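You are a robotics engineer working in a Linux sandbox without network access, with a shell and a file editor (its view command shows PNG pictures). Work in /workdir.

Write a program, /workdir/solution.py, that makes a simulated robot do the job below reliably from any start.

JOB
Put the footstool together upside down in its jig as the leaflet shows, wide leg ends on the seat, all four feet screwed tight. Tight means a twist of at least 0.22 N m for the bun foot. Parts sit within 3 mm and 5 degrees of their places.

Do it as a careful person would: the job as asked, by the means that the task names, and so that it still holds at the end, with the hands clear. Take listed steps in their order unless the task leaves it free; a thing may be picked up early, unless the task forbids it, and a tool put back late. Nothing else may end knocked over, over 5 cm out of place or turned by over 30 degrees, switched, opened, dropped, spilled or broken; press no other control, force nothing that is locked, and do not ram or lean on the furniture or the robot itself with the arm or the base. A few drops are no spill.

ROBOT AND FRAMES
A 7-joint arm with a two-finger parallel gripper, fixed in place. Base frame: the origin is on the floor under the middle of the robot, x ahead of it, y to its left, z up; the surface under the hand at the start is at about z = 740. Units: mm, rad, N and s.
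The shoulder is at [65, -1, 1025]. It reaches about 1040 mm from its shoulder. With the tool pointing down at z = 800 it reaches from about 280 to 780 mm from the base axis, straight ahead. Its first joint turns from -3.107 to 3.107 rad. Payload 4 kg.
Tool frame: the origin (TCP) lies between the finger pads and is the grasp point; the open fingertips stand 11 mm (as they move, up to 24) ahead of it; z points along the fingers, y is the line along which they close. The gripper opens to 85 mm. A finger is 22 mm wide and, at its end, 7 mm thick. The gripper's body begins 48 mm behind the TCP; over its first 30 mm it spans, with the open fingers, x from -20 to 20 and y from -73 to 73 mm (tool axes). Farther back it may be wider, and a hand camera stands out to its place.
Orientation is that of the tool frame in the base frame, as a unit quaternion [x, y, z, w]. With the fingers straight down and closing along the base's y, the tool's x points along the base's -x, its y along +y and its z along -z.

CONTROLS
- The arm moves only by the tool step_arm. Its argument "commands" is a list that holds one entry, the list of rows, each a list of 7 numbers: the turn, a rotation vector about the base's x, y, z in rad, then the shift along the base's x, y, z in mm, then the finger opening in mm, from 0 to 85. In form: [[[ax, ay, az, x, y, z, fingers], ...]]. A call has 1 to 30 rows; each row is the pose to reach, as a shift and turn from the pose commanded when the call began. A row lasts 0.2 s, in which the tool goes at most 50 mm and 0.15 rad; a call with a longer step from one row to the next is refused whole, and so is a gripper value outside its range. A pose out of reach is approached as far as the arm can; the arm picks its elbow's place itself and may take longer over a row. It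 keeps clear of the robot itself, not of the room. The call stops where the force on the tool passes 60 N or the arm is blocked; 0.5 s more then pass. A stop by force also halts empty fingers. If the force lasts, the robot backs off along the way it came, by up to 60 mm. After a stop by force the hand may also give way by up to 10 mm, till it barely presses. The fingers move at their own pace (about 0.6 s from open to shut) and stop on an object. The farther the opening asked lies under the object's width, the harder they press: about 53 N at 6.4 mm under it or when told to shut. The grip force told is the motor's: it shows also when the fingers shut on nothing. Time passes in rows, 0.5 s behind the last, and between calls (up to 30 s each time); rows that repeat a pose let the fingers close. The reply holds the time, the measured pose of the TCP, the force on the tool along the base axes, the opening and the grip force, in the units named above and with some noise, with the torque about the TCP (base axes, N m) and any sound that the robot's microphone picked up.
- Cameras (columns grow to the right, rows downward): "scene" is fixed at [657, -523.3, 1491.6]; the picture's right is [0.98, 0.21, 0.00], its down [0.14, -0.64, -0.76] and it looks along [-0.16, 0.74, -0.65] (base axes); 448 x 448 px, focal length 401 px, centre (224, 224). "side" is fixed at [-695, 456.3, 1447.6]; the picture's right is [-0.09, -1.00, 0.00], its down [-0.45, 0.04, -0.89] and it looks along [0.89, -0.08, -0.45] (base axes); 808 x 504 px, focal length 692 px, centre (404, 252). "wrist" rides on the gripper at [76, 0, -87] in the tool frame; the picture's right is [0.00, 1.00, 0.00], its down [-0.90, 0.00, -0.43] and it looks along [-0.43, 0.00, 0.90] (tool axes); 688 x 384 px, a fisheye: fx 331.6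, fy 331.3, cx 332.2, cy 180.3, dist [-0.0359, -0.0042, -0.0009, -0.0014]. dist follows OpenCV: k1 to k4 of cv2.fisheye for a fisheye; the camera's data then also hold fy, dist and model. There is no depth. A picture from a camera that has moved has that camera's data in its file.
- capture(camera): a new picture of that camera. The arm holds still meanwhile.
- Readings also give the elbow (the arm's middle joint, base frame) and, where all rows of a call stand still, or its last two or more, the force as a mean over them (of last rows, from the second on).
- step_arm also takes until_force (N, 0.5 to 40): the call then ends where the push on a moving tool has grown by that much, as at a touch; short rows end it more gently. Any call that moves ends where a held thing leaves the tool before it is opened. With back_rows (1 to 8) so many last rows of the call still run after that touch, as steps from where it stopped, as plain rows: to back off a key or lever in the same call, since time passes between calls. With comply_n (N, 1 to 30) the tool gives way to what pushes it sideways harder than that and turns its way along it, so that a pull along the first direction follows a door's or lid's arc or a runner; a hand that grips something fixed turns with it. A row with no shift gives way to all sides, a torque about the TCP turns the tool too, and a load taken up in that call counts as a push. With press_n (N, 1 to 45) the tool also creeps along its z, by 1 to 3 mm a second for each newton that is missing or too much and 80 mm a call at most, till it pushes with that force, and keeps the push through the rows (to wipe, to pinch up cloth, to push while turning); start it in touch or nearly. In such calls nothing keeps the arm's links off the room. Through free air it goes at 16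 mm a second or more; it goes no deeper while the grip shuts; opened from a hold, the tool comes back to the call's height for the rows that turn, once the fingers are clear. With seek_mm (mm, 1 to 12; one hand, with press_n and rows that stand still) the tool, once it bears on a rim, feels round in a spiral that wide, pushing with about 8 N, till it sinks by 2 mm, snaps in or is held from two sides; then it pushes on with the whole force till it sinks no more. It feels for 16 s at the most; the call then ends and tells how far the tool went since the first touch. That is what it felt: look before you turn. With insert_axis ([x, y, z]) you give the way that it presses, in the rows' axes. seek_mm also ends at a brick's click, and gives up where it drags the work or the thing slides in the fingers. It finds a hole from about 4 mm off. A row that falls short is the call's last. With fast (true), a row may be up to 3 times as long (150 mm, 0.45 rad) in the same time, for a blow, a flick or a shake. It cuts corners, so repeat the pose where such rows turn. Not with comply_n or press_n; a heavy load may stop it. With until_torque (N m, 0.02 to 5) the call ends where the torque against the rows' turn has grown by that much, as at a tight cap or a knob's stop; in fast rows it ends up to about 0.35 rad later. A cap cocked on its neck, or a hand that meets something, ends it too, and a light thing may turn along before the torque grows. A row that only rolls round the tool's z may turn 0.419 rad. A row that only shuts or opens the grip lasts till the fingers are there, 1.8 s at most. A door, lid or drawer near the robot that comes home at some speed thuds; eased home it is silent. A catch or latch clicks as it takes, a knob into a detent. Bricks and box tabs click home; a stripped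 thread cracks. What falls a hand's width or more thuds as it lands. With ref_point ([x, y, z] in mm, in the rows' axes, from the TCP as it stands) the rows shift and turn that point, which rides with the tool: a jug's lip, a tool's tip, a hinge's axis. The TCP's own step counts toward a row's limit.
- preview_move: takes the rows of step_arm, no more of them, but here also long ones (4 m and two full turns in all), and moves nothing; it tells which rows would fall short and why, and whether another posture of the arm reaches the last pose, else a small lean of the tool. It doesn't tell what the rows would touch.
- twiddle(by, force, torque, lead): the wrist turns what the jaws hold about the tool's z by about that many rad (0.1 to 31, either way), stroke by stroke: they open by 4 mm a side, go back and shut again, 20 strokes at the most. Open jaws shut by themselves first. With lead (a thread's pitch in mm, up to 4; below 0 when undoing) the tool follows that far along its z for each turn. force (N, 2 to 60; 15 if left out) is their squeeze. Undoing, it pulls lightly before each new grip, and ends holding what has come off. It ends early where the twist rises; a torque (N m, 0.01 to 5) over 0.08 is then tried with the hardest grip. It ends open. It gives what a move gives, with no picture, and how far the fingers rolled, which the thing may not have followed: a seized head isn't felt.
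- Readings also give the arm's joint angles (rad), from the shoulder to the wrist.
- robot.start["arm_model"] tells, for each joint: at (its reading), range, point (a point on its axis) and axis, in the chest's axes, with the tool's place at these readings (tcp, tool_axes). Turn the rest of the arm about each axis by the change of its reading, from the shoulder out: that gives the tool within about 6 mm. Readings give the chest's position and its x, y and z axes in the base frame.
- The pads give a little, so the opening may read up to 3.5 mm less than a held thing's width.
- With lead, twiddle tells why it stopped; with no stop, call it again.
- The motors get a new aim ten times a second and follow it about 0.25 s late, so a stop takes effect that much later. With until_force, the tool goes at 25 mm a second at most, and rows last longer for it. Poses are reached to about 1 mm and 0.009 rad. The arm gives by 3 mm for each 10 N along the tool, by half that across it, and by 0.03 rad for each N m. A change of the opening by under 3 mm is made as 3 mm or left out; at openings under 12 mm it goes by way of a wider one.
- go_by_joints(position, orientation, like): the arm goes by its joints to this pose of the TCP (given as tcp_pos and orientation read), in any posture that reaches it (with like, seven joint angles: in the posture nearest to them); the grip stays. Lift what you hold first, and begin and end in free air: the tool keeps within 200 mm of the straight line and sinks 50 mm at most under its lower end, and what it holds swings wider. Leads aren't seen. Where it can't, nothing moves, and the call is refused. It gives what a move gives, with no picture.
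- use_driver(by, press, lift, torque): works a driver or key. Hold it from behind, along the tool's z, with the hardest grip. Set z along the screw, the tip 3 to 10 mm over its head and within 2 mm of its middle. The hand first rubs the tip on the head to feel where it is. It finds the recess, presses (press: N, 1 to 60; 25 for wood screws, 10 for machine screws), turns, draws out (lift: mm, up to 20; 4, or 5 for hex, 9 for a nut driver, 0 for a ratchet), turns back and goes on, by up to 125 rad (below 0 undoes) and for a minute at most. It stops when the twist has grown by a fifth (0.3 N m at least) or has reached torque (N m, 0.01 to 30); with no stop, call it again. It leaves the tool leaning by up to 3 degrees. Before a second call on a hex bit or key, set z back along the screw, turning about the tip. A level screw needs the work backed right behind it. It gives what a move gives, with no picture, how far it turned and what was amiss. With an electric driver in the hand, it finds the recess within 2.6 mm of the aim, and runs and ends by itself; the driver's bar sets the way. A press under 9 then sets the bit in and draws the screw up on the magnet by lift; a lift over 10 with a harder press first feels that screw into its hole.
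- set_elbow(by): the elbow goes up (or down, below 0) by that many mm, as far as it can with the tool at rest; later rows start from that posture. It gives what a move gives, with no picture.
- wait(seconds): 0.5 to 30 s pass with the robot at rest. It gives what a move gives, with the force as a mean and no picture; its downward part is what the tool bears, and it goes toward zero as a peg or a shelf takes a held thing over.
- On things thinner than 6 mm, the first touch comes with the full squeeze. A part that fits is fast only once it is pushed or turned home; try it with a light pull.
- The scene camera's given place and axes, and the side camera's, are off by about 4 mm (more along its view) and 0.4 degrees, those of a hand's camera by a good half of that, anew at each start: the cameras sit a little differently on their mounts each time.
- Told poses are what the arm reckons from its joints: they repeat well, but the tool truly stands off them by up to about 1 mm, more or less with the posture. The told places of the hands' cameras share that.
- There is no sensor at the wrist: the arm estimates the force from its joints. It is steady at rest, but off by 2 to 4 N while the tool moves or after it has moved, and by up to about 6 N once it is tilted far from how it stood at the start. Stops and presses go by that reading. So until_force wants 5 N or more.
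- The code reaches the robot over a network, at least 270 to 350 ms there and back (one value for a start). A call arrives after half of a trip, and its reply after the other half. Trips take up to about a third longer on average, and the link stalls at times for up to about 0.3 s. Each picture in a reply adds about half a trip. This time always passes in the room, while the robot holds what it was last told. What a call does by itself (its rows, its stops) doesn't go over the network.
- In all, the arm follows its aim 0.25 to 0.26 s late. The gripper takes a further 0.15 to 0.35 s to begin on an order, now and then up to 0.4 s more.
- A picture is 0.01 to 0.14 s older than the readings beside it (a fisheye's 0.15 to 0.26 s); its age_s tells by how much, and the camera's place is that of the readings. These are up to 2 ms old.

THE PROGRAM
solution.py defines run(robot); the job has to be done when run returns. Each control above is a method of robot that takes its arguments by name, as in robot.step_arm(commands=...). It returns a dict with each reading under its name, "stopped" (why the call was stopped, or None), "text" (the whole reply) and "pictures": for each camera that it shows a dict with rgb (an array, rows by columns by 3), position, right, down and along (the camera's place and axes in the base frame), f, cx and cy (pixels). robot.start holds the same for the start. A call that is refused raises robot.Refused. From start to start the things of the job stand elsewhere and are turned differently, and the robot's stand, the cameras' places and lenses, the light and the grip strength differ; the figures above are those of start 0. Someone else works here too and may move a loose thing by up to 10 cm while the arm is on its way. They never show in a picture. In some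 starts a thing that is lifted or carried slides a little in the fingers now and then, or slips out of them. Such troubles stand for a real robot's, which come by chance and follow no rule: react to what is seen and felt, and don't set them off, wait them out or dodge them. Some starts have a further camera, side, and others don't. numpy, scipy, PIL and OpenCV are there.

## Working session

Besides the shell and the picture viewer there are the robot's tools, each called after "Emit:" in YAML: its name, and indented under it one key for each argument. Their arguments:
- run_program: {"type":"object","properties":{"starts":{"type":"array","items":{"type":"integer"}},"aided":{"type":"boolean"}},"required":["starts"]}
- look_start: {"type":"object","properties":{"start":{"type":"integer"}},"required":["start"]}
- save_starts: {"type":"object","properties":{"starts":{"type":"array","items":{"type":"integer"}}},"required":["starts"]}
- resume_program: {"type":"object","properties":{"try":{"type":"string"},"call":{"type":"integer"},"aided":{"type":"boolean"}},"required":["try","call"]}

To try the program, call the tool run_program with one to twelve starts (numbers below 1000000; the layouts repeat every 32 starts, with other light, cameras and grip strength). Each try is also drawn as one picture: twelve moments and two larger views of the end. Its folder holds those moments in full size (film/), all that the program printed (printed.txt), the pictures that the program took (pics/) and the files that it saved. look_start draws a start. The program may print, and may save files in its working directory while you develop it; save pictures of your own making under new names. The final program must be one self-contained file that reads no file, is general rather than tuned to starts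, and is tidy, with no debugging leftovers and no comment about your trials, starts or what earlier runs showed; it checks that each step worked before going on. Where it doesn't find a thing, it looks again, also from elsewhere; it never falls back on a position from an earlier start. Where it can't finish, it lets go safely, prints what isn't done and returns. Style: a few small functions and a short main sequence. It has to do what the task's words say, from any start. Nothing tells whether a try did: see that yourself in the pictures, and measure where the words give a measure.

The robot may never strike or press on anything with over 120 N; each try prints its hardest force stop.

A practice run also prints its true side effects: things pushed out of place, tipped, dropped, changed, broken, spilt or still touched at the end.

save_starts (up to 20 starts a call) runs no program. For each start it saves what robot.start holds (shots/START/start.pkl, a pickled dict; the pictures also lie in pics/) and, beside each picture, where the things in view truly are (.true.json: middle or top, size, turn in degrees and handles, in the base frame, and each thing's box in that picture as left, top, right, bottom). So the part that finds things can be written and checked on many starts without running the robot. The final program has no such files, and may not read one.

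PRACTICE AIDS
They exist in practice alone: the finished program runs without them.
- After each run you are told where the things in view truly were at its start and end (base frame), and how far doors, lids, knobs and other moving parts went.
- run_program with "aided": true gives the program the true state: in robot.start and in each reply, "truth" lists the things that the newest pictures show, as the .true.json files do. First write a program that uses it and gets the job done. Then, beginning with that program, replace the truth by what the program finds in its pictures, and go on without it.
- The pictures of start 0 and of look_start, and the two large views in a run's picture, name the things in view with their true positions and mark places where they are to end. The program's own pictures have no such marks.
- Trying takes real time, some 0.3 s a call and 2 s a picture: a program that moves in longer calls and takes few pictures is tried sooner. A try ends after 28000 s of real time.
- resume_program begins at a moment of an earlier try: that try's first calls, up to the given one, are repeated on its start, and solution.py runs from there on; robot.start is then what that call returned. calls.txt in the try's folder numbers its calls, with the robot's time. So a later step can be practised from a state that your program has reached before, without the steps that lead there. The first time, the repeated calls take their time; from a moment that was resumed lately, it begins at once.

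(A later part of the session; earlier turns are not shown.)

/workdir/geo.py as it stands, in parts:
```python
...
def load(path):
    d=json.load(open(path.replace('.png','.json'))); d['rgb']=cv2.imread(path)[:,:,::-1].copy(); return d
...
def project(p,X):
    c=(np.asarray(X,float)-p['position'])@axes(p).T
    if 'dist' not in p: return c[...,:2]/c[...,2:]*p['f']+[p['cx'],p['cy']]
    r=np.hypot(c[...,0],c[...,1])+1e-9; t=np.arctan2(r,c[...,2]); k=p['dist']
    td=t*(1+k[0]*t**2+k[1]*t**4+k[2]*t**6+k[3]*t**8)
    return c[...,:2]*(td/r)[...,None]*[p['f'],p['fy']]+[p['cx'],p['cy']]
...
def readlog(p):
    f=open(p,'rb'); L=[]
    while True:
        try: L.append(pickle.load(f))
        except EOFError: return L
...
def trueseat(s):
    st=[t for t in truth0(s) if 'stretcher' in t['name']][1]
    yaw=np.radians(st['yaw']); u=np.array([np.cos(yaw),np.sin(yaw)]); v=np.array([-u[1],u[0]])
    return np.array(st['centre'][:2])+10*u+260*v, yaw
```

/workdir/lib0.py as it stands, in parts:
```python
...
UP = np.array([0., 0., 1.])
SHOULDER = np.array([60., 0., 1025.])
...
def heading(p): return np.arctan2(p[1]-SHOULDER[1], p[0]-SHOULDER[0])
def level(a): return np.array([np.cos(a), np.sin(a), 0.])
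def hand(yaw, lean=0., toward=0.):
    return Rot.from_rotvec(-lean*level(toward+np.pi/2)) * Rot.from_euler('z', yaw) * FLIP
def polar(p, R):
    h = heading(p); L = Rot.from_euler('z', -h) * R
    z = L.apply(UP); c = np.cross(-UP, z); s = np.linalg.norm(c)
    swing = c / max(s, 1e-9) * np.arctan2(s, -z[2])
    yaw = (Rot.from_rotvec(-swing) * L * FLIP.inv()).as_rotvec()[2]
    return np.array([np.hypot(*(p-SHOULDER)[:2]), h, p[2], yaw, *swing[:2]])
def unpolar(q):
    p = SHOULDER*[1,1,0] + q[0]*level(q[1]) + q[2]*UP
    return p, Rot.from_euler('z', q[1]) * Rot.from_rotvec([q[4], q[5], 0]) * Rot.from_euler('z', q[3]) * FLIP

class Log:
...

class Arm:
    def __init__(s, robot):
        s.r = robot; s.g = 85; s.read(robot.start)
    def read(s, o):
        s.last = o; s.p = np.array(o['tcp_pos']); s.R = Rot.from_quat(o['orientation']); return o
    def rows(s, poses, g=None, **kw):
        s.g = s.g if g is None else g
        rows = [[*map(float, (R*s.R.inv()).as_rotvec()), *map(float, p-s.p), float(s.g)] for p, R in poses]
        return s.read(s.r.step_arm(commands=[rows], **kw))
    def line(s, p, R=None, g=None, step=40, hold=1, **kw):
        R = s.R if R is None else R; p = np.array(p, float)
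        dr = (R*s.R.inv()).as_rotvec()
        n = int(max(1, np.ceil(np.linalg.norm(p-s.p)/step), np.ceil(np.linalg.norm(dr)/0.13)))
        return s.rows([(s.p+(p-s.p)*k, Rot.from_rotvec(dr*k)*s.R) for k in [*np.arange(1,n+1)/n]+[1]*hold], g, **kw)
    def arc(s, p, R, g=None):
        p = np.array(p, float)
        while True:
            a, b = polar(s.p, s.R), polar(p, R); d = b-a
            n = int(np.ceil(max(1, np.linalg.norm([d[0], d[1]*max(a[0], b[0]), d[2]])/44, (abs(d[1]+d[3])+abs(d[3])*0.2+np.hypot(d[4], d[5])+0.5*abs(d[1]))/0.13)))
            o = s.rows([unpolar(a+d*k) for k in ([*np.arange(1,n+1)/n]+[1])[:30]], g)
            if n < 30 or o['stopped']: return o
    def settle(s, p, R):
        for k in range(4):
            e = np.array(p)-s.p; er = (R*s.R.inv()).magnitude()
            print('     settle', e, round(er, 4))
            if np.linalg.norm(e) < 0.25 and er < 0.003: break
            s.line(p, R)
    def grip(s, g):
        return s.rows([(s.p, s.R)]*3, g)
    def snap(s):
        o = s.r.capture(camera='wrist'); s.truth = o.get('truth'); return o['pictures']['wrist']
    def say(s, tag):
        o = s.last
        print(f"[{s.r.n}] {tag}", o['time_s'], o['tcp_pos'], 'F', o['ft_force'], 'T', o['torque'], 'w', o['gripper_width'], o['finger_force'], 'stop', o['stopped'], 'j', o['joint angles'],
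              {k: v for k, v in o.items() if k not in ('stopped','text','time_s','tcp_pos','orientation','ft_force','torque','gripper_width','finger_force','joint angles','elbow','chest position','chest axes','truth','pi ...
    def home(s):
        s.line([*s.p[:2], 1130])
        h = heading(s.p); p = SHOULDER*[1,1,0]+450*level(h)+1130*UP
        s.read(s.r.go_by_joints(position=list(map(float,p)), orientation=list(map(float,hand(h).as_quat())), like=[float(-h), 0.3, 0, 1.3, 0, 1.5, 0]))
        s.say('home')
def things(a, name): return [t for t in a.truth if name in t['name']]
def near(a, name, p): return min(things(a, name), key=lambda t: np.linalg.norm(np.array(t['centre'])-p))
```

View /workdir/tmp/a.png

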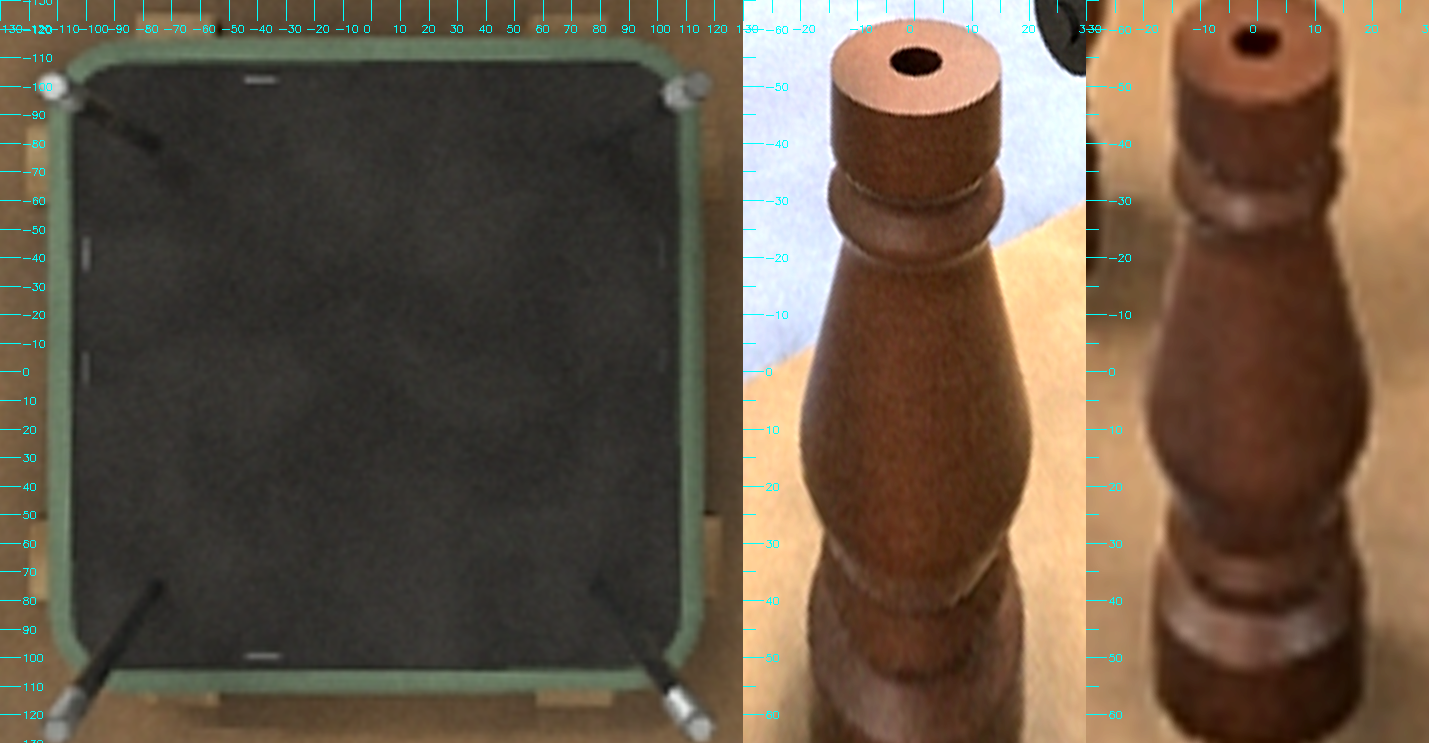

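```bash
cd /workdir && cat > tmp/m.py <<'E'
import sys; sys.path.insert(0,'.')
from geo import *
import time
np.set_printoptions(precision=2,suppress=True,linewidth=200)
def tones(rgb):
    c=np.log(cv2.GaussianBlur(rgb.astype('f4'),(0,0),0.6)+6)
    return np.dstack([c[...,0]-c[...,1],c[...,2]-c[...,1],c.mean(2)])
def sample(p,im,X):
    uv=project(p,X).astype('f4'); return cv2.remap(im,uv[...,0],uv[...,1],cv2.INTER_LINEAR,borderValue=0)
def find_seat(p):
    s=4.
    x,y=np.meshgrid(np.arange(-300,1300,s),np.arange(-1000,1000,s))
    t=tones(p['rgb']); r,b,l=t.transpose(2,0,1)
    green=np.clip((np.minimum(-r,-b)-0.02)/0.07,0,1)
    grey=np.clip(1.5-np.hypot(r,b)/0.12,0,1)*(l<4.9)*(l>3.2)
    tan=np.clip(1.6-np.hypot(r-.2,b+.3)/.13,0,1)
    M=sample(p,np.dstack([green,grey,tan]).astype('f4'),np.dstack([x,y,x*0+806]))
    best=[]
    i,j=np.meshgrid(*[np.arange(-36,37)*s]*2)
    for yaw in np.radians(np.arange(0,90,3)):
        u,v=i*np.cos(yaw)+j*np.sin(yaw),j*np.cos(yaw)-i*np.sin(yaw)
        d=np.hypot(np.maximum(abs(u)-85,0),np.maximum(abs(v)-85,0))
        ring=((d>21)&(d<31)).astype('f4'); inner=(d<15).astype('f4')
        f=lambda im,k: cv2.filter2D(im,-1,k/k.sum())
        S=np.maximum(f(M[...,0],ring)-f(M[...,0],inner*(d>0)),0)*f(M[...,1],inner)
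        k=S.argmax(); best.append((S.flat[k],x.flat[k],y.flat[k],yaw))
    sc,cx,cy,yaw=max(best)
    a,b=np.meshgrid(np.arange(-200,150,10.),np.arange(-430,440,10.))
    B=[sample(p,tan.astype('f4'),Rot.from_euler('z',yaw+k*np.pi/2).apply(np.dstack([a,b,a*0]).reshape(-1,3)).reshape(*a.shape,3)+[cx,cy,752]).mean() for k in range(4)]
    return sc,cx,cy,yaw+np.argmax(B)*np.pi/2,np.sort(B)[::-1]
for s in range(32):
    P=pickle.load(open(f'shots/{s}/start.pkl','rb'))['pictures']
    c,yaw=trueseat(s); out=[]
    for cam in ('scene','side','wrist'):
        t=time.time(); sc,cx,cy,y,B=find_seat(P[cam])
        out.append(f"{sc:.2f} {cx-c[0]:5.0f} {cy-c[1]:5.0f} {(np.degrees(y-yaw)+180)%360-180:4.0f} {B[0]:.2f} {B[1]:.2f}")
    print(s,' | '.join(out))
print(time.time()-t)
E
python3 tmp/m.py
```

```text
0 0.47     1    -8    0 0.66 0.50 | 0.40     5     0    0 0.58 0.44 | 0.50    -3     0    0 0.52 0.44
1 0.64     8    10    0 0.64 0.49 | 0.38    -8    -2    0 0.62 0.45 | 0.74     0    -2    0 0.58 0.52
2 0.60    -2   -19    0 0.66 0.50 | 0.52    -6     1    0 0.62 0.46 | 0.51    -6     1    0 0.41 0.32
3 0.60    -4    -2    0 0.63 0.47 | 0.57    -4    -2    0 0.59 0.43 | 0.48    -0     2    0 0.48 0.40
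4 0.60    -8   -12    0 0.64 0.48 | 0.58    12   -20    0 0.58 0.43 | 0.44     0     0 -180 0.42 0.41
5 0.68    -3    -3    0 0.69 0.53 | 0.48     1    -3    0 0.58 0.42 | 0.24     1     1    0 0.52 0.43
6 0.79    -0   -10    0 0.69 0.52 | 0.50    -8     2    0 0.53 0.38 | 0.62    -0    -2    0 0.52 0.39
7 0.77     8     0    0 0.70 0.53 | 0.57    12    -8    0 0.53 0.38 | 0.55     4     4    0 0.41 0.31
8 0.64    -4    -9    0 0.65 0.50 | 0.40    -4    15    0 0.50 0.35 | 0.62    -0     3    0 0.58 0.47
9 0.64    -8    10    0 0.63 0.48 | 0.46    -8    -2    0 0.56 0.41 | 0.82     0    -2    0 0.60 0.49
10 0.54    10     4    0 0.64 0.48 | 0.57    -2     0    0 0.63 0.46 | 0.61    -2    -4    0 0.45 0.35
11 0.71     4   -12    0 0.64 0.48 | 0.58    16    -4    0 0.58 0.43 | 0.48     4    -4    0 0.51 0.37
12 0.57    -6   -16    0 0.68 0.52 | 0.64    -6     0    0 0.57 0.43 | 0.51    -6    -4    0 0.53 0.40
13 0.68    -4    -1    0 0.65 0.51 | 0.52    -4     3    0 0.55 0.39 | 0.62    -0    -1    0 0.46 0.37
14 0.58    -4    -9    0 0.64 0.48 | 0.43    -0     3    0 0.50 0.38 | 0.54    -0     3    0 0.48 0.35
15 0.63     9    16    0 0.67 0.51 | 0.45    -3    -4    0 0.46 0.33 | 0.65    -7     0    0 0.53 0.43
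16 0.76   -12    -1    0 0.69 0.52 | 0.55   -12     7    0 0.43 0.30 | 0.54    -0    -1    0 0.51 0.39
17 0.37    -8   -17    0 0.63 0.47 | 0.60    -4    -1    0 0.59 0.44 | 0.63    -0     3    0 0.44 0.33
18 0.78    -8     8    0 0.69 0.53 | 0.39    -4    -4    0 0.53 0.39 | 0.26     0     0    0 0.66 0.52
19 0.49     4    -6    0 0.53 0.40 | 0.35    12    -2    0 0.51 0.39 | 0.77    -0    -2    0 0.49 0.39
20 0.58     8     3    0 0.66 0.51 | 0.55   -12    11    0 0.60 0.45 | 0.62     4    -5    0 0.44 0.36
21 0.69    -4     0    0 0.67 0.52 | 0.18    -0     4    0 0.28 0.21 | 0.61    -4     0    0 0.51 0.39
22 0.61    -9   -15    0 0.63 0.47 | 0.10    -1    -3    0 0.60 0.44 | 0.49    -1    -3    0 0.50 0.37
23 0.57    -6    -1    0 0.64 0.48 | 0.46   -10    -5    0 0.53 0.37 | 0.52    -2    -1    0 0.56 0.41
24 0.66    -1     8    0 0.64 0.49 | 0.53     3     0    0 0.54 0.40 | 0.44    -5    -4    0 0.34 0.27
25 0.51    15    -8    0 0.63 0.49 | 0.52    -1    -4    0 0.59 0.44 | 0.53     3     0    0 0.44 0.36
26 0.61    10     0    0 0.65 0.49 | 0.10    -2     0    0 0.55 0.39 | 0.17    -2    -4    0 0.30 0.26
27 0.64    -5    16    0 0.66 0.51 | 0.60     3    -4    0 0.60 0.46 | 0.44    -5     4    0 0.47 0.35
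28 0.63    -8     0    0 0.67 0.51 | 0.60    -0    -4    0 0.54 0.39 | 0.71    -4    -4    0 0.52 0.43
29 0.60    -2     4    0 0.65 0.48 | 0.55     6    -8    0 0.60 0.45 | 0.54    -2     0    0 0.54 0.39
30 0.63    -0    -5    0 0.64 0.47 | 0.46    -8     7    0 0.52 0.36 | 0.59    -0     3    0 0.52 0.39
31 0.40    -8    10    0 0.60 0.46 | 0.12     8   -10    0 0.59 0.44 | 0.36    -0    -2    0 0.51 0.42
1.7784478664398193
```

```bash
cd /workdir && python3 - <<'E'
s=open('lib0.py').read()
a=s.index('class Arm:'); b=s.index('def things(')
new='''class Arm:
    def __init__(s, robot):
        s.r = robot; s.g = 85; s.read(robot.start, 1)
    def read(s, o, trust):
        s.last = o; s.at = np.array(o['tcp_pos']); s.Rat = Rot.from_quat(o['orientation'])
        if trust == 1: s.p, s.R = s.at, s.Rat
        else: s.p = s.p + trust*(s.at-s.p); s.R = Rot.from_rotvec(trust*(s.Rat*s.R.inv()).as_rotvec())*s.R
        return o
    def rows(s, poses, g=None, trust=0.3, **kw):
        s.g = s.g if g is None else g
        rows = [[*map(float, (R*s.R.inv()).as_rotvec()), *map(float, p-s.p), float(s.g)] for p, R in poses]
        o = s.r.step_arm(commands=[rows], **kw)
        s.p, s.R = poses[-1]
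        far = np.linalg.norm(s.p-o['tcp_pos']) > 4
        return s.read(o, 1 if o['stopped'] or 'press_n' in kw or far else trust)
    def path(s, p, R=None, step=48):
        R = s.R if R is None else R; p = np.array(p, float)
        dr = (R*s.R.inv()).as_rotvec()
        n = int(max(1, np.ceil(np.linalg.norm(p-s.p)/step), np.ceil(np.linalg.norm(dr)/0.14)))
        return [(s.p+(p-s.p)*k, Rot.from_rotvec(dr*k)*s.R) for k in np.arange(1,n+1)/n]
    def line(s, p, R=None, g=None, step=48, **kw):
        return s.rows(s.path(p, R, step), g, **kw)
    def arc(s, p, R, g=None):
        p = np.array(p, float)
        for _ in range(3):
            a, b = polar(s.p, s.R), polar(p, R)
            for n in range(1, 200):
                P = [unpolar(a+(b-a)*k/n) for k in range(n+1)]
                if all(np.linalg.norm(x[0]-y[0]) < 49 and (x[1]*y[1].inv()).magnitude() < 0.147 for x, y in zip(P, P[1:])): break
            o = s.rows(P[1:31], g)
            if n <= 30 or o['stopped']: return o
    def grip(s, g):
        return s.rows([(s.p, s.R)], g, trust=0)
    def snap(s):
        o = s.r.capture(camera='wrist'); s.truth = o.get('truth'); return o['pictures']['wrist']
    def say(s, tag):
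        o = s.last
        extra = {k: v for k, v in o.items() if k not in ('stopped','text','time_s','tcp_pos','orientation','ft_force','torque','gripper_width','finger_force','joint angles','elbow','chest position','chest axes','truth','pictures',"joints allow a turn about the tool's z of") and not k.startswith('stopped in')}
        print(f"[{s.r.n}] {tag}", o['time_s'], o['tcp_pos'], 'F', o['ft_force'], 'T', o['torque'], 'w', o['gripper_width'], (o['stopped'] or '')[:50], extra or '')
    def home(s, p, R):
        s.line([*s.p[:2], max(s.p[2], 1100)])
        h = heading(p)
        s.read(s.r.go_by_joints(position=list(map(float,p)), orientation=list(map(float,R.as_quat())), like=[float(-h), 0.3, 0, 1.3, 0, 1.5, 0]), 1)
        s.say('home')
CAM = np.array([75.8, 0, -86.6])
def reaches(p, R): return np.linalg.norm(p - 309.5*R.apply(UP) - SHOULDER) < 715
def view(target, yaw, dist, lean=0., off=0.3):
    while True:
        R = hand(yaw, lean, heading(target))
        p = target - R.apply(CAM + dist*np.array([-np.sin(off), 0, np.cos(off)]))
        if reaches(p, R): return p, R
        lean += 0.05
def seat_of(T):
    st=[t for t in T if 'stretcher' in t['name']][1]
    yaw=np.radians(st['yaw'])
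    return np.array([*st['centre'][:2], 808])+10*level(yaw)+260*level(yaw+np.pi/2), yaw
'''
open('lib0.py','w').write(s[:a]+new+s[b:])
E
cat > tmp/e2.py <<'E'
def run(robot):
    a = Arm(Log(robot)); a.truth = T = robot.start['truth']
    c, yaw = seat_of(T); u, v = level(yaw), level(yaw+np.pi/2)
    a.home(*view(c, yaw, 430, 0.3)); a.snap(); print(a.last['joint angles'])
    for tg, y, d, lean in [(c, yaw-1.57, 370, 0), (c-370*v-30*u, yaw-1.57, 400, 0.1), (c-370*v-30*u, yaw, 400, 0.3), (c, yaw, 330, -0.05), (c, yaw+1.57, 370, 0), (c+320*v+30*u, yaw+1.57, 400, 0.1), (c+320*v+30*u, yaw, 400, 0.3)]:
        a.arc(*view(tg, y, d, lean)); a.say('view'); a.snap(); print(a.last['joint angles'])
    legs = sorted(things(a, ' leg') , key=lambda t: -t['tilt'])
    for t in legs[:2]:
        p = np.array(t['centre']); p[2] = max(p[2], 820)
        a.arc(*view(p, heading(p), 210)); a.say('leg'); a.snap()
    a.arc(*view(c, yaw, 400, 0.3))
    rest = [t for t in T if 'stretcher' in t['name']] + sorted([t for t in T if 'foot' in t['name'] and 'bun' in t['name']], key=lambda t: -t['tilt'])[:3]
    a.arc(*view(np.array(rest[0]['centre']), yaw, 400, 0.1))
    for t in rest:
        p = np.array(t['centre'])
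        if 'stretcher' in t['name']: a.arc(*view(p, yaw, 290, 0, 0.35))
        else: a.arc(*view(p, heading(p), 210))
        a.say(t['name']); a.snap()
E
cat lib0.py tmp/e2.py > solution.py
```

```text
(no output)
```

Emit:
run_program:
  starts: [0,13,20,30]
  aided: true

```text
start 0: the program ran to its end; ended at 51 s after 33 calls; force stops 0; side effects: none; picture: runs/006_start0/film.png
truly, at the start (base frame, mm): turned stool leg middle [253.0, 576.0, 807.0], turned 174.0 degrees; turned stool leg middle [379.0, 543.0, 807.0], turned 77.0 degrees; turned stool leg middle [153.0, 518.0, 807.0], turned 68.0 degrees; turned stool leg middle [391.0, 678.0, 807.0], turned 180.0 degrees; notched stretcher middle [654.0, 195.0, 760.0], turned 45.0 degrees; notched stretcher middle [700.0, 149.0, 760.0], turned 45.0 degrees; bun foot middle [704.0, -57.0, 766.0], turned 77.0 degrees; bun foot middle [796.0, -63.0, 754.0], turned -70.0 degrees; bun foot middle [586.0, -36.0, 761.0], turned -49.0 degrees; bun foot middle [893.0, 197.0, 761.0], turned -38.0 degrees
truly, at the end (base frame, mm): turned stool leg middle [253.0, 576.0, 807.0], turned 174.0 degrees; turned stool leg middle [379.0, 543.0, 807.0], turned 77.0 degrees; turned stool leg middle [153.0, 518.0, 807.0], turned 68.0 degrees; turned stool leg middle [391.0, 678.0, 807.0], turned 180.0 degrees; notched stretcher middle [654.0, 195.0, 760.0], turned 45.0 degrees; notched stretcher middle [700.0, 149.0, 760.0], turned 45.0 degrees; bun foot middle [704.0, -57.0, 766.0], turned 77.0 degrees; bun foot middle [796.0, -63.0, 754.0], turned -70.0 degrees; bun foot middle [586.0, -36.0, 761.0], turned -49.0 degrees; bun foot middle [893.0, 197.0, 761.0], turned -38.0 degrees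; stool jig middle [502.0, 318.0, 761.0], turned -45.0 degrees; padded stool top middle [523.0, 340.0, 850.0], turned -45.0 degrees
[2] home 7.5 [481.1, 317.9, 1132.5] F [-1.5, 1.2, -0.6] T [-0.19, -0.21, -0.1] w 85.1  
[0.14, 0.393, -0.806, 1.253, 0.358, 1.318, -0.122]
[4] view 11.1 [546.1, 317.0, 1075.5] F [-0.4, 0.1, -0.1] T [0.04, -0.08, -0.04] w 85.1  
[0.436, 0.726, -0.398, 0.747, 0.264, 1.709, -1.485]
[6] view 14.1 [719.7, 20.2, 1101.7] F [-0.2, 0.8, 1.1] T [-0.15, 0.07, 0.0] w 85.1  
[-0.103, 0.738, -0.396, 0.665, 0.286, 1.52, -0.92]
[8] view 17.6 [704.6, 79.8, 1100.7] F [-0.7, 0.8, -1.3] T [-0.1, -0.05, -0.06] w 85.1  
[-0.113, 0.691, -0.632, 0.838, 0.473, 1.417, 0.44]
[10] view 20.4 [546.9, 362.3, 1035.0] F [0.4, 1.1, 1.5] T [-0.21, -0.04, 0.0] w 85.1  
[0.476, 0.876, -0.585, 0.627, 0.438, 1.758, -0.03]
[12] view 23.9 [499.7, 364.3, 1075.0] F [0.3, 0.0, 0.2] T [0.03, 0.02, 0.04] w 85.1  
[0.386, 0.787, -0.899, 0.799, 0.6, 1.751, 1.367]
[14] view 26.5 [275.6, 590.8, 1103.2] F [1.0, -0.4, -0.5] T [-0.02, 0.14, -0.1] w 85.1  
[1.056, 0.862, -0.808, 0.476, 0.651, 1.822, 0.944]
[16] view 30.2 [312.6, 536.1, 1102.0] F [-0.1, 1.0, 0.6] T [-0.26, -0.04, -0.01] w 85.1  
[0.766, 0.541, -0.686, 1.11, 0.401, 1.3, -0.59]
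[18] leg 32.5 [248.1, 562.5, 933.2] F [0.1, 1.1, 1.0] T [-0.09, 0.01, -0.1] w 85.1  
[20] leg 34.6 [372.5, 530.6, 933.3] F [-1.6, 0.7, -0.8] T [-0.14, -0.36, 0.11] w 85.1  
[24] notched stretcher 40.9 [670.6, 212.2, 945.5] F [0.3, 0.7, 0.4] T [-0.11, 0.03, 0.16] w 85.1  
[26] notched stretcher 42.7 [708.0, 163.9, 946.5] F [-0.5, 0.5, 0.4] T [-0.01, -0.1, 0.06] w 85.1  
[28] bun foot 45.2 [842.5, 184.7, 864.1] F [-1.0, 1.2, -0.7] T [-0.37, -0.16, 0.02] w 85.1  
[30] bun foot 48.2 [572.0, -35.3, 875.4] F [-0.8, 1.1, -0.3] T [-0.17, -0.11, -0.08] w 85.1  
[32] bun foot 50.2 [691.0, -56.0, 879.8] F [-1.0, 0.7, 0.8] T [-0.04, -0.2, -0.06] w 85.1

start 13: the program ran to its end; ended at 59 s after 33 calls; force stops 0; side effects: none; picture: runs/006_start13/film.png
truly, at the start (base frame, mm): turned stool leg middle [223.0, 363.0, 807.0], turned 0.0 degrees; turned stool leg middle [442.0, 619.0, 759.0], turned 140.0 degrees; turned stool leg middle [130.0, 348.0, 807.0], turned -88.0 degrees; turned stool leg middle [304.0, 488.0, 807.0], turned -178.0 degrees; notched stretcher middle [583.0, 124.0, 760.0], turned 45.0 degrees; notched stretcher middle [629.0, 78.0, 760.0], turned 45.0 degrees; bun foot middle [575.0, -131.0, 766.0], turned -161.0 degrees; bun foot middle [681.0, 14.0, 766.0], turned -97.0 degrees; bun foot middle [773.0, -64.0, 757.0], turned 154.0 degrees; bun foot middle [746.0, 53.0, 766.0], turned 110.0 degrees; padded stool top middle [452.0, 269.0, 850.0], turned -45.0 degrees; stool jig middle [431.0, 248.0, 761.0], turned -45.0 degrees
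truly, at the end (base frame, mm): turned stool leg middle [223.0, 363.0, 807.0], turned 0.0 degrees; turned stool leg middle [442.0, 619.0, 759.0], turned 140.0 degrees; turned stool leg middle [130.0, 348.0, 807.0], turned -88.0 degrees; turned stool leg middle [304.0, 488.0, 807.0], turned -178.0 degrees; notched stretcher middle [583.0, 124.0, 760.0], turned 45.0 degrees; notched stretcher middle [629.0, 78.0, 760.0], turned 45.0 degrees; bun foot middle [575.0, -131.0, 766.0], turned -161.0 degrees; bun foot middle [681.0, 14.0, 766.0], turned -97.0 degrees; bun foot middle [773.0, -64.0, 757.0], turned 154.0 degrees; bun foot middle [746.0, 53.0, 766.0], turned 110.0 degrees; padded stool top middle [452.0, 269.0, 850.0], turned -45.0 degrees; stool jig middle [431.0, 248.0, 761.0], turned -45.0 degrees; footstool leaflet middle [683.0, 456.0, 873.0], turned -44.0 degrees
[2] home 8.9 [407.6, 249.8, 1132.4] F [-1.0, 3.0, 1.0] T [-0.49, -0.1, -0.06] w 85.3  
[0.051, 0.086, -0.632, 1.555, 0.079, 1.218, 0.098]
[4] view 12.6 [476.5, 245.2, 1075.1] F [0.0, 0.8, 0.2] T [-0.22, -0.07, 0.13] w 85.3  
[0.335, 0.436, -0.319, 1.227, 0.129, 1.496, -1.424]
[6] view 16.6 [678.3, -41.9, 1105.4] F [-0.6, -0.5, -1.0] T [-0.11, -0.19, 0.13] w 85.3  
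[-0.157, 0.693, -0.239, 0.696, 0.159, 1.614, -0.784]
[8] view 20.2 [633.7, 18.3, 1098.8] F [-1.7, -0.3, 1.0] T [0.03, -0.25, -0.02] w 85.3  
[-0.3, 0.478, -0.599, 1.19, 0.349, 1.262, 0.518]
[10] view 23.8 [477.8, 289.6, 1035.3] F [-1.8, 1.0, -0.9] T [-0.31, -0.23, 0.14] w 85.3  
[0.288, 0.6, -0.606, 1.164, 0.316, 1.518, -0.054]
[12] view 28.2 [428.7, 292.2, 1074.7] F [-0.6, -0.2, -1.6] T [-0.03, -0.1, 0.21] w 85.3  
[0.108, 0.567, -1.03, 1.258, 0.48, 1.569, 1.29]
[14] view 31.1 [206.1, 518.7, 1103.0] F [-1.0, 1.0, -0.3] T [-0.16, 0.03, 0.11] w 85.3  
[0.869, 0.627, -0.942, 1.026, 0.545, 1.609, 0.717]
[16] view 34.8 [247.1, 462.1, 1102.0] F [-0.2, 2.6, 0.9] T [-0.41, -0.1, -0.04] w 85.3  
[0.677, 0.295, -0.686, 1.445, 0.234, 1.171, -0.588]
[18] leg 37.5 [428.6, 597.7, 932.5] F [0.4, 1.6, -0.1] T [-0.17, -0.05, 0.03] w 85.3  
[20] leg 40.6 [217.5, 350.2, 933.9] F [-2.0, -0.2, -0.4] T [0.01, -0.28, 0.01] w 85.3  
[24] notched stretcher 47.3 [599.9, 141.0, 946.1] F [-1.7, 1.4, 1.5] T [-0.35, -0.34, 0.02] w 85.3  
[26] notched stretcher 49.1 [645.6, 95.0, 946.2] F [-2.2, 0.9, -0.1] T [-0.12, -0.46, -0.03] w 85.3  
[28] bun foot 52.6 [754.0, -61.7, 870.2] F [-1.0, 0.9, -0.4] T [-0.1, -0.02, 0.02] w 85.3  
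[30] bun foot 55.8 [562.4, -127.7, 879.8] F [-0.5, 0.9, -1.0] T [-0.25, -0.06, 0.14] w 85.3  
[32] bun foot 58.2 [667.8, 15.2, 880.4] F [-0.8, -1.1, 0.8] T [0.02, -0.08, 0.0] w 85.3

start 20: the program ran to its end; ended at 57 s after 33 calls; force stops 0; side effects: none; picture: runs/006_start20/film.png
truly, at the start (base frame, mm): turned stool leg middle [286.0, 441.0, 807.0], turned -20.0 degrees; turned stool leg middle [336.0, 576.0, 807.0], turned 87.0 degrees; turned stool leg middle [131.0, 375.0, 807.0], turned 56.0 degrees; turned stool leg middle [261.0, 530.0, 807.0], turned -45.0 degrees; notched stretcher middle [788.0, -68.0, 748.0], turned -139.0 degrees; notched stretcher middle [629.0, 78.0, 760.0], turned 45.0 degrees; bun foot middle [556.0, -116.0, 766.0], turned -75.0 degrees; bun foot middle [475.0, -30.0, 766.0], turned -68.0 degrees; bun foot middle [655.0, -5.0, 766.0], turned 40.0 degrees; bun foot middle [759.0, 12.0, 766.0], turned -41.0 degrees; padded stool top middle [452.0, 269.0, 850.0], turned -45.0 degrees; stool jig middle [431.0, 248.0, 761.0], turned -45.0 degrees
truly, at the end (base frame, mm): turned stool leg middle [286.0, 441.0, 807.0], turned -20.0 degrees; turned stool leg middle [336.0, 576.0, 807.0], turned 87.0 degrees; turned stool leg middle [131.0, 375.0, 807.0], turned 56.0 degrees; turned stool leg middle [261.0, 530.0, 807.0], turned -45.0 degrees; notched stretcher middle [788.0, -68.0, 748.0], turned -139.0 degrees; notched stretcher middle [629.0, 78.0, 760.0], turned 45.0 degrees; bun foot middle [556.0, -116.0, 766.0], turned -75.0 degrees; bun foot middle [475.0, -30.0, 766.0], turned -68.0 degrees; bun foot middle [655.0, -5.0, 766.0], turned 40.0 degrees; bun foot middle [759.0, 12.0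, 766.0], turned -41.0 degrees; padded stool top middle [452.0, 269.0, 850.0], turned -45.0 degrees; stool jig middle [431.0, 248.0, 761.0], turned -45.0 degrees
[2] home 8.8 [407.9, 250.1, 1132.9] F [0.4, 0.7, -0.3] T [-0.07, -0.04, 0.06] w 85.2  
[0.075, 0.086, -0.604, 1.552, 0.073, 1.222, 0.106]
[4] view 12.3 [475.5, 245.0, 1074.2] F [-1.3, 0.2, 0.2] T [-0.17, -0.3, 0.21] w 85.2  
[0.325, 0.435, -0.342, 1.236, 0.145, 1.491, -1.436]
[6] view 16.1 [677.8, -41.4, 1104.7] F [0.0, 1.0, 0.7] T [-0.16, -0.13, 0.04] w 85.2  
[-0.152, 0.689, -0.225, 0.703, 0.147, 1.607, -0.784]
[8] view 20.4 [633.7, 17.2, 1098.6] F [1.5, 0.9, 1.2] T [-0.18, 0.2, -0.14] w 85.2  
[-0.298, 0.473, -0.585, 1.194, 0.333, 1.255, 0.529]
[10] view 23.1 [476.4, 290.5, 1034.7] F [-0.2, -0.5, 1.1] T [0.17, -0.13, -0.06] w 85.2  
[0.302, 0.595, -0.586, 1.168, 0.311, 1.515, -0.059]
[12] view 26.6 [428.7, 292.0, 1074.9] F [0.9, 1.3, -0.1] T [-0.17, 0.05, -0.07] w 85.2  
[0.101, 0.572, -1.044, 1.258, 0.485, 1.571, 1.292]
[14] view 29.3 [206.7, 518.2, 1103.8] F [-0.8, 0.2, -0.8] T [-0.02, -0.21, 0.04] w 85.2  
[0.864, 0.632, -0.958, 1.019, 0.55, 1.618, 0.716]
[16] view 32.8 [248.1, 462.6, 1101.8] F [0.0, 2.5, -0.7] T [-0.39, 0.07, -0.04] w 85.2  
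[0.665, 0.295, -0.7, 1.449, 0.237, 1.164, -0.595]
[18] leg 34.9 [279.3, 429.0, 933.1] F [0.3, 1.4, 0.9] T [-0.26, 0.0, 0.16] w 85.2  
[20] leg 36.8 [330.0, 563.4, 933.6] F [-0.7, 0.0, 1.2] T [-0.13, -0.33, 0.19] w 85.2  
[24] notched stretcher 45.3 [776.4, -48.3, 936.4] F [-0.1, 1.1, -1.0] T [-0.28, -0.11, 0.0] w 85.2  
[26] notched stretcher 48.5 [646.5, 94.3, 945.1] F [0.2, 0.6, 1.8] T [-0.19, -0.08, 0.25] w 85.2  
[28] bun foot 51.9 [542.3, -112.2, 879.9] F [0.7, 0.9, 1.2] T [-0.12, 0.15, 0.07] w 85.2  
[30] bun foot 54.6 [461.6, -29.0, 879.7] F [0.6, 0.1, 1.0] T [0.13, -0.16, 0.01] w 85.2  
[32] bun foot 56.6 [641.4, -5.1, 879.7] F [-0.5, 0.1, 0.0] T [-0.24, -0.19, 0.09] w 85.2

start 30: the program ran to its end; ended at 56 s after 33 calls; force stops 0; side effects: none; picture: runs/006_start30/film.png
truly, at the start (base frame, mm): turned stool leg middle [178.0, 365.0, 807.0], turned 126.0 degrees; turned stool leg middle [310.0, 482.0, 807.0], turned 12.0 degrees; turned stool leg middle [214.0, 424.0, 807.0], turned -111.0 degrees; turned stool leg middle [435.0, 626.0, 759.0], turned -41.0 degrees; notched stretcher middle [583.0, 124.0, 760.0], turned 45.0 degrees; notched stretcher middle [629.0, 78.0, 760.0], turned 45.0 degrees; bun foot middle [588.0, -73.0, 766.0], turned -99.0 degrees; bun foot middle [697.0, -91.0, 766.0], turned 94.0 degrees; bun foot middle [788.0, -58.0, 754.0], turned -29.0 degrees; bun foot middle [851.0, 21.0, 759.0], turned 54.0 degrees; padded stool top middle [453.0, 269.0, 850.0], turned -45.0 degrees; stool jig middle [431.0, 247.0, 761.0], turned -45.0 degrees
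truly, at the end (base frame, mm): turned stool leg middle [178.0, 365.0, 807.0], turned 126.0 degrees; turned stool leg middle [310.0, 482.0, 807.0], turned 12.0 degrees; turned stool leg middle [214.0, 424.0, 807.0], turned -111.0 degrees; turned stool leg middle [435.0, 626.0, 759.0], turned -41.0 degrees; notched stretcher middle [583.0, 124.0, 760.0], turned 45.0 degrees; notched stretcher middle [629.0, 78.0, 760.0], turned 45.0 degrees; bun foot middle [588.0, -73.0, 766.0], turned -99.0 degrees; bun foot middle [697.0, -91.0, 766.0], turned 94.0 degrees; bun foot middle [788.0, -58.0, 754.0], turned -29.0 degrees; bun foot middle [851.0, 21.0, 759.0], turned 54.0 degrees; padded stool top middle [453.0, 269.0, 850.0], turned -45.0 degrees; stool jig middle [431.0, 247.0, 761.0], turned -45.0 degrees
[2] home 8.1 [407.5, 249.6, 1132.3] F [-1.2, 2.8, 1.4] T [-0.37, -0.03, -0.21] w 85.3  
[0.12, 0.084, -0.557, 1.552, 0.072, 1.225, 0.105]
[4] view 11.6 [475.8, 246.1, 1074.8] F [-1.0, -0.7, 0.8] T [0.05, -0.02, -0.02] w 85.3  
[0.347, 0.436, -0.311, 1.23, 0.134, 1.496, -1.428]
[6] view 15.4 [678.5, -41.7, 1105.8] F [-1.3, 0.1, 0.8] T [-0.04, 0.05, -0.08] w 85.3  
[-0.155, 0.688, -0.234, 0.703, 0.152, 1.606, -0.78]
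[8] view 19.6 [634.2, 17.6, 1099.3] F [-0.2, 1.5, -0.3] T [-0.09, -0.02, -0.18] w 85.3  
[-0.304, 0.475, -0.588, 1.19, 0.332, 1.257, 0.532]
[10] view 23.0 [478.0, 289.8, 1035.6] F [-0.9, -0.7, -0.2] T [0.22, -0.02, -0.01] w 85.3  
[0.291, 0.597, -0.595, 1.166, 0.309, 1.515, -0.054]
[12] view 27.2 [427.7, 292.6, 1074.8] F [0.2, 0.2, -1.7] T [0.04, 0.22, 0.0] w 85.3  
[0.099, 0.569, -1.045, 1.262, 0.483, 1.567, 1.288]
[14] view 29.8 [207.1, 519.1, 1103.1] F [0.3, 0.7, 0.5] T [-0.05, 0.09, -0.06] w 85.3  
[0.864, 0.635, -0.965, 1.021, 0.56, 1.616, 0.71]
[16] view 33.3 [247.2, 462.2, 1102.3] F [0.3, 0.8, -0.3] T [-0.08, 0.11, -0.12] w 85.3  
[0.682, 0.291, -0.675, 1.445, 0.227, 1.169, -0.586]
[18] leg 35.8 [422.0, 605.6, 931.7] F [0.6, 0.5, 0.1] T [-0.05, 0.18, -0.05] w 85.3  
[20] leg 38.8 [173.2, 351.1, 934.2] F [-0.6, 0.2, -0.1] T [0.15, 0.05, -0.22] w 85.3  
[24] notched stretcher 46.1 [599.9, 140.2, 946.5] F [-0.4, 0.5, -1.5] T [-0.04, -0.02, -0.08] w 85.3  
[26] notched stretcher 47.8 [646.3, 94.6, 945.9] F [-1.3, -0.3, 0.3] T [0.09, -0.09, -0.14] w 85.3  
[28] bun foot 50.2 [815.2, 19.6, 868.3] F [-1.0, 1.7, -0.6] T [-0.24, -0.14, -0.12] w 85.3  
[30] bun foot 53.4 [574.3, -70.4, 879.2] F [0.2, 0.0, -0.4] T [0.1, 0.14, -0.08] w 85.3  
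[32] bun foot 55.3 [683.3, -88.2, 878.4] F [-1.4, -0.3, 0.2] T [-0.01, -0.18, -0.11] w 85.3
```

```bash
cd /workdir; for d in $(ls -d runs/* | tail -4); do ls -l --time-style=full-iso $d/solution.py $d/log.pkl | awk '{print $7,$9}'; done
```

```text
06:49:31.345462371 runs/006_start0/log.pkl
06:47:06.371374719 runs/006_start0/solution.py
06:49:45.881461718 runs/006_start13/log.pkl
06:47:02.755429247 runs/006_start13/solution.py
06:49:48.709461591 runs/006_start20/log.pkl
06:47:06.199712592 runs/006_start20/solution.py
06:49:47.425461649 runs/006_start30/log.pkl
06:47:06.823954303 runs/006_start30/solution.py
```

```bash
cd /workdir && cat > tmp/sheet.py <<'E'
import sys; sys.path.insert(0,'.')
from geo import *
def sheet(items,cols=3,scale=.9,out='tmp/a.png'):
    ims=[]
    for run,n in items:
        im=cv2.resize(cv2.imread(glob.glob(f'runs/{run}/pics/{n:03d}_*.png')[-1]),(int(688*scale),int(384*scale)),interpolation=cv2.INTER_AREA)
        cv2.putText(im,f'{run} {n}',(5,20),0,.55,(0,255,255),1); ims.append(im)
    while len(ims)%cols: ims.append(ims[0]*0)
    cv2.imwrite(out,np.vstack([np.hstack(ims[i:i+cols]) for i in range(0,len(ims),cols)]))
if __name__=='__main__':
    items=[]
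    for a in sys.argv[1:]:
        r,ns=a.split(':'); items+=[(r,int(n)) for n in ns.split(',')]
    sheet(items,3 if len(items)>4 else 2,.85 if len(items)>4 else 1)
E
ls runs/006_start30/pics | grep png | tr '\n' ' '; python3 tmp/sheet.py 006_start30:3,5,7,9,11,13,15,17,19,29 006_start20:7,25 006_start0:29,31,27
```

```text
000_scene.png 000_side.png 000_wrist.png 004_wrist.png 006_wrist.png 009_wrist.png 011_wrist.png 014_wrist.png 016_wrist.png 019_wrist.png 021_wrist.png 024_wrist.png 026_wrist.png 031_wrist.png 034_wrist.png 036_wrist.png 039_wrist.png 041_wrist.png Traceback (most recent call last):
  File "/workdir/tmp/sheet.py", line 14, in <module>
    sheet(items,3 if len(items)>4 else 2,.85 if len(items)>4 else 1)
    ~~~~~^^^^^^^^^^^^^^^^^^^^^^^^^^^^^^^^^^^^^^^^^^^^^^^^^^^^^^^^^^^
  File "/workdir/tmp/sheet.py", line 6, in sheet
    im=cv2.resize(cv2.imread(glob.glob(f'runs/{run}/pics/{n:03d}_*.png')[-1]),(int(688*scale),int(384*scale)),interpolation=cv2.INTER_AREA)
                             ~~~~~~~~~~~~~~~~~~~~~~~~~~~~~~~~~~~~~~~~~~~^^^^
IndexError: list index out of range
```

View /workdir/tmp/a.png

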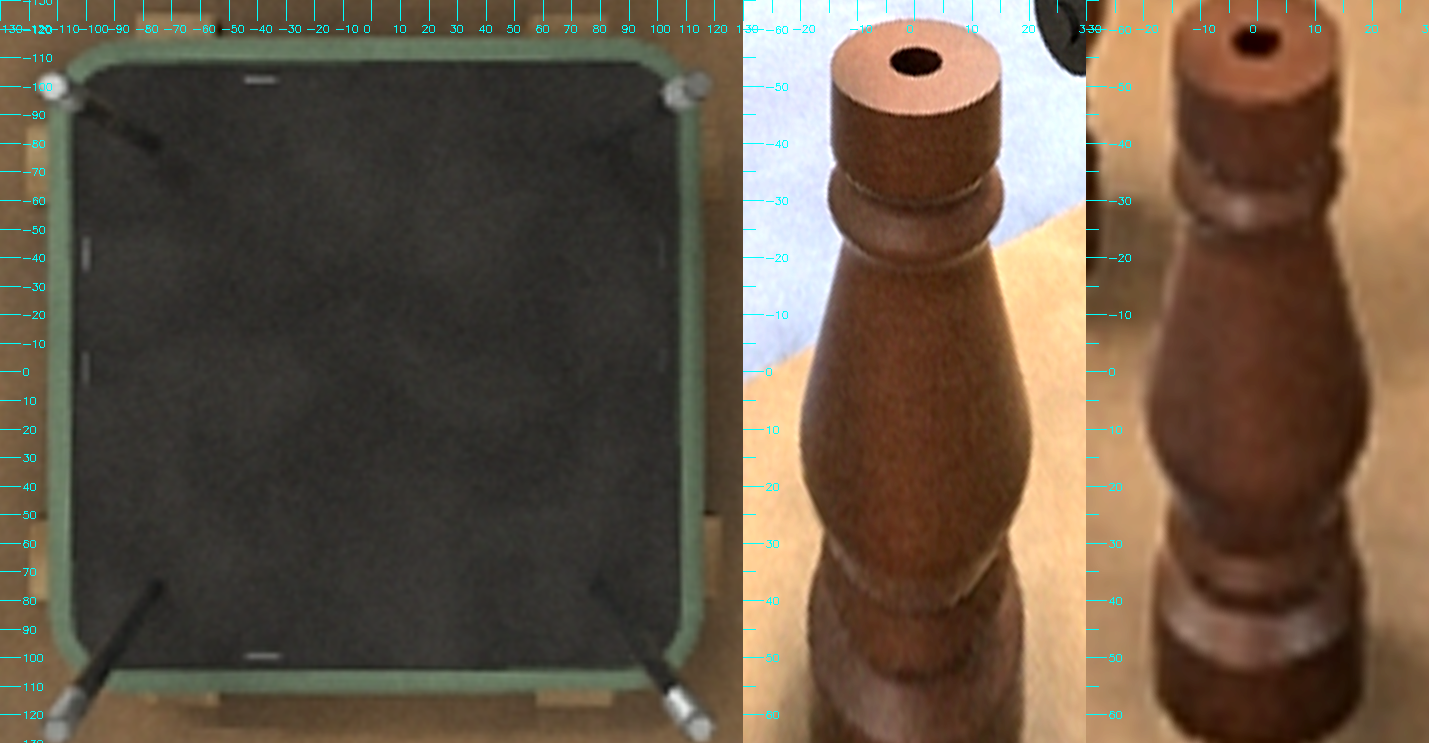

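```bash
cd /workdir && cat > tmp/sheet.py <<'E'
import sys; sys.path.insert(0,'.')
from geo import *
def sheet(items,cols=3,scale=.9,out='tmp/a.png'):
    ims=[]; C={}
    for run,n in items:
        if run not in C: C[run]=readlog(f'runs/{run}/log.pkl')
        im=list(C[run][n][2]['pictures'].values())[0]['rgb'][:,:,::-1]
        im=cv2.resize(im,(int(688*scale),int(384*scale)),interpolation=cv2.INTER_AREA)
        cv2.putText(im,f'{run} {n}',(5,20),0,.55,(0,255,255),1); ims.append(im)
    while len(ims)%cols: ims.append(ims[0]*0)
    cv2.imwrite(out,np.vstack([np.hstack(ims[i:i+cols]) for i in range(0,len(ims),cols)]))
if __name__=='__main__':
    items=[]
    for a in sys.argv[1:]:
        r,ns=a.split(':'); items+=[(r,int(n)) for n in ns.split(',')]
    sheet(items,3 if len(items)>4 else 2,.85 if len(items)>4 else 1)
E
python3 tmp/sheet.py 006_start30:3,5,7,9,11,13,15,17,19,29 006_start20:7,25 006_start0:29,31,27
```

```text
(no output)
```

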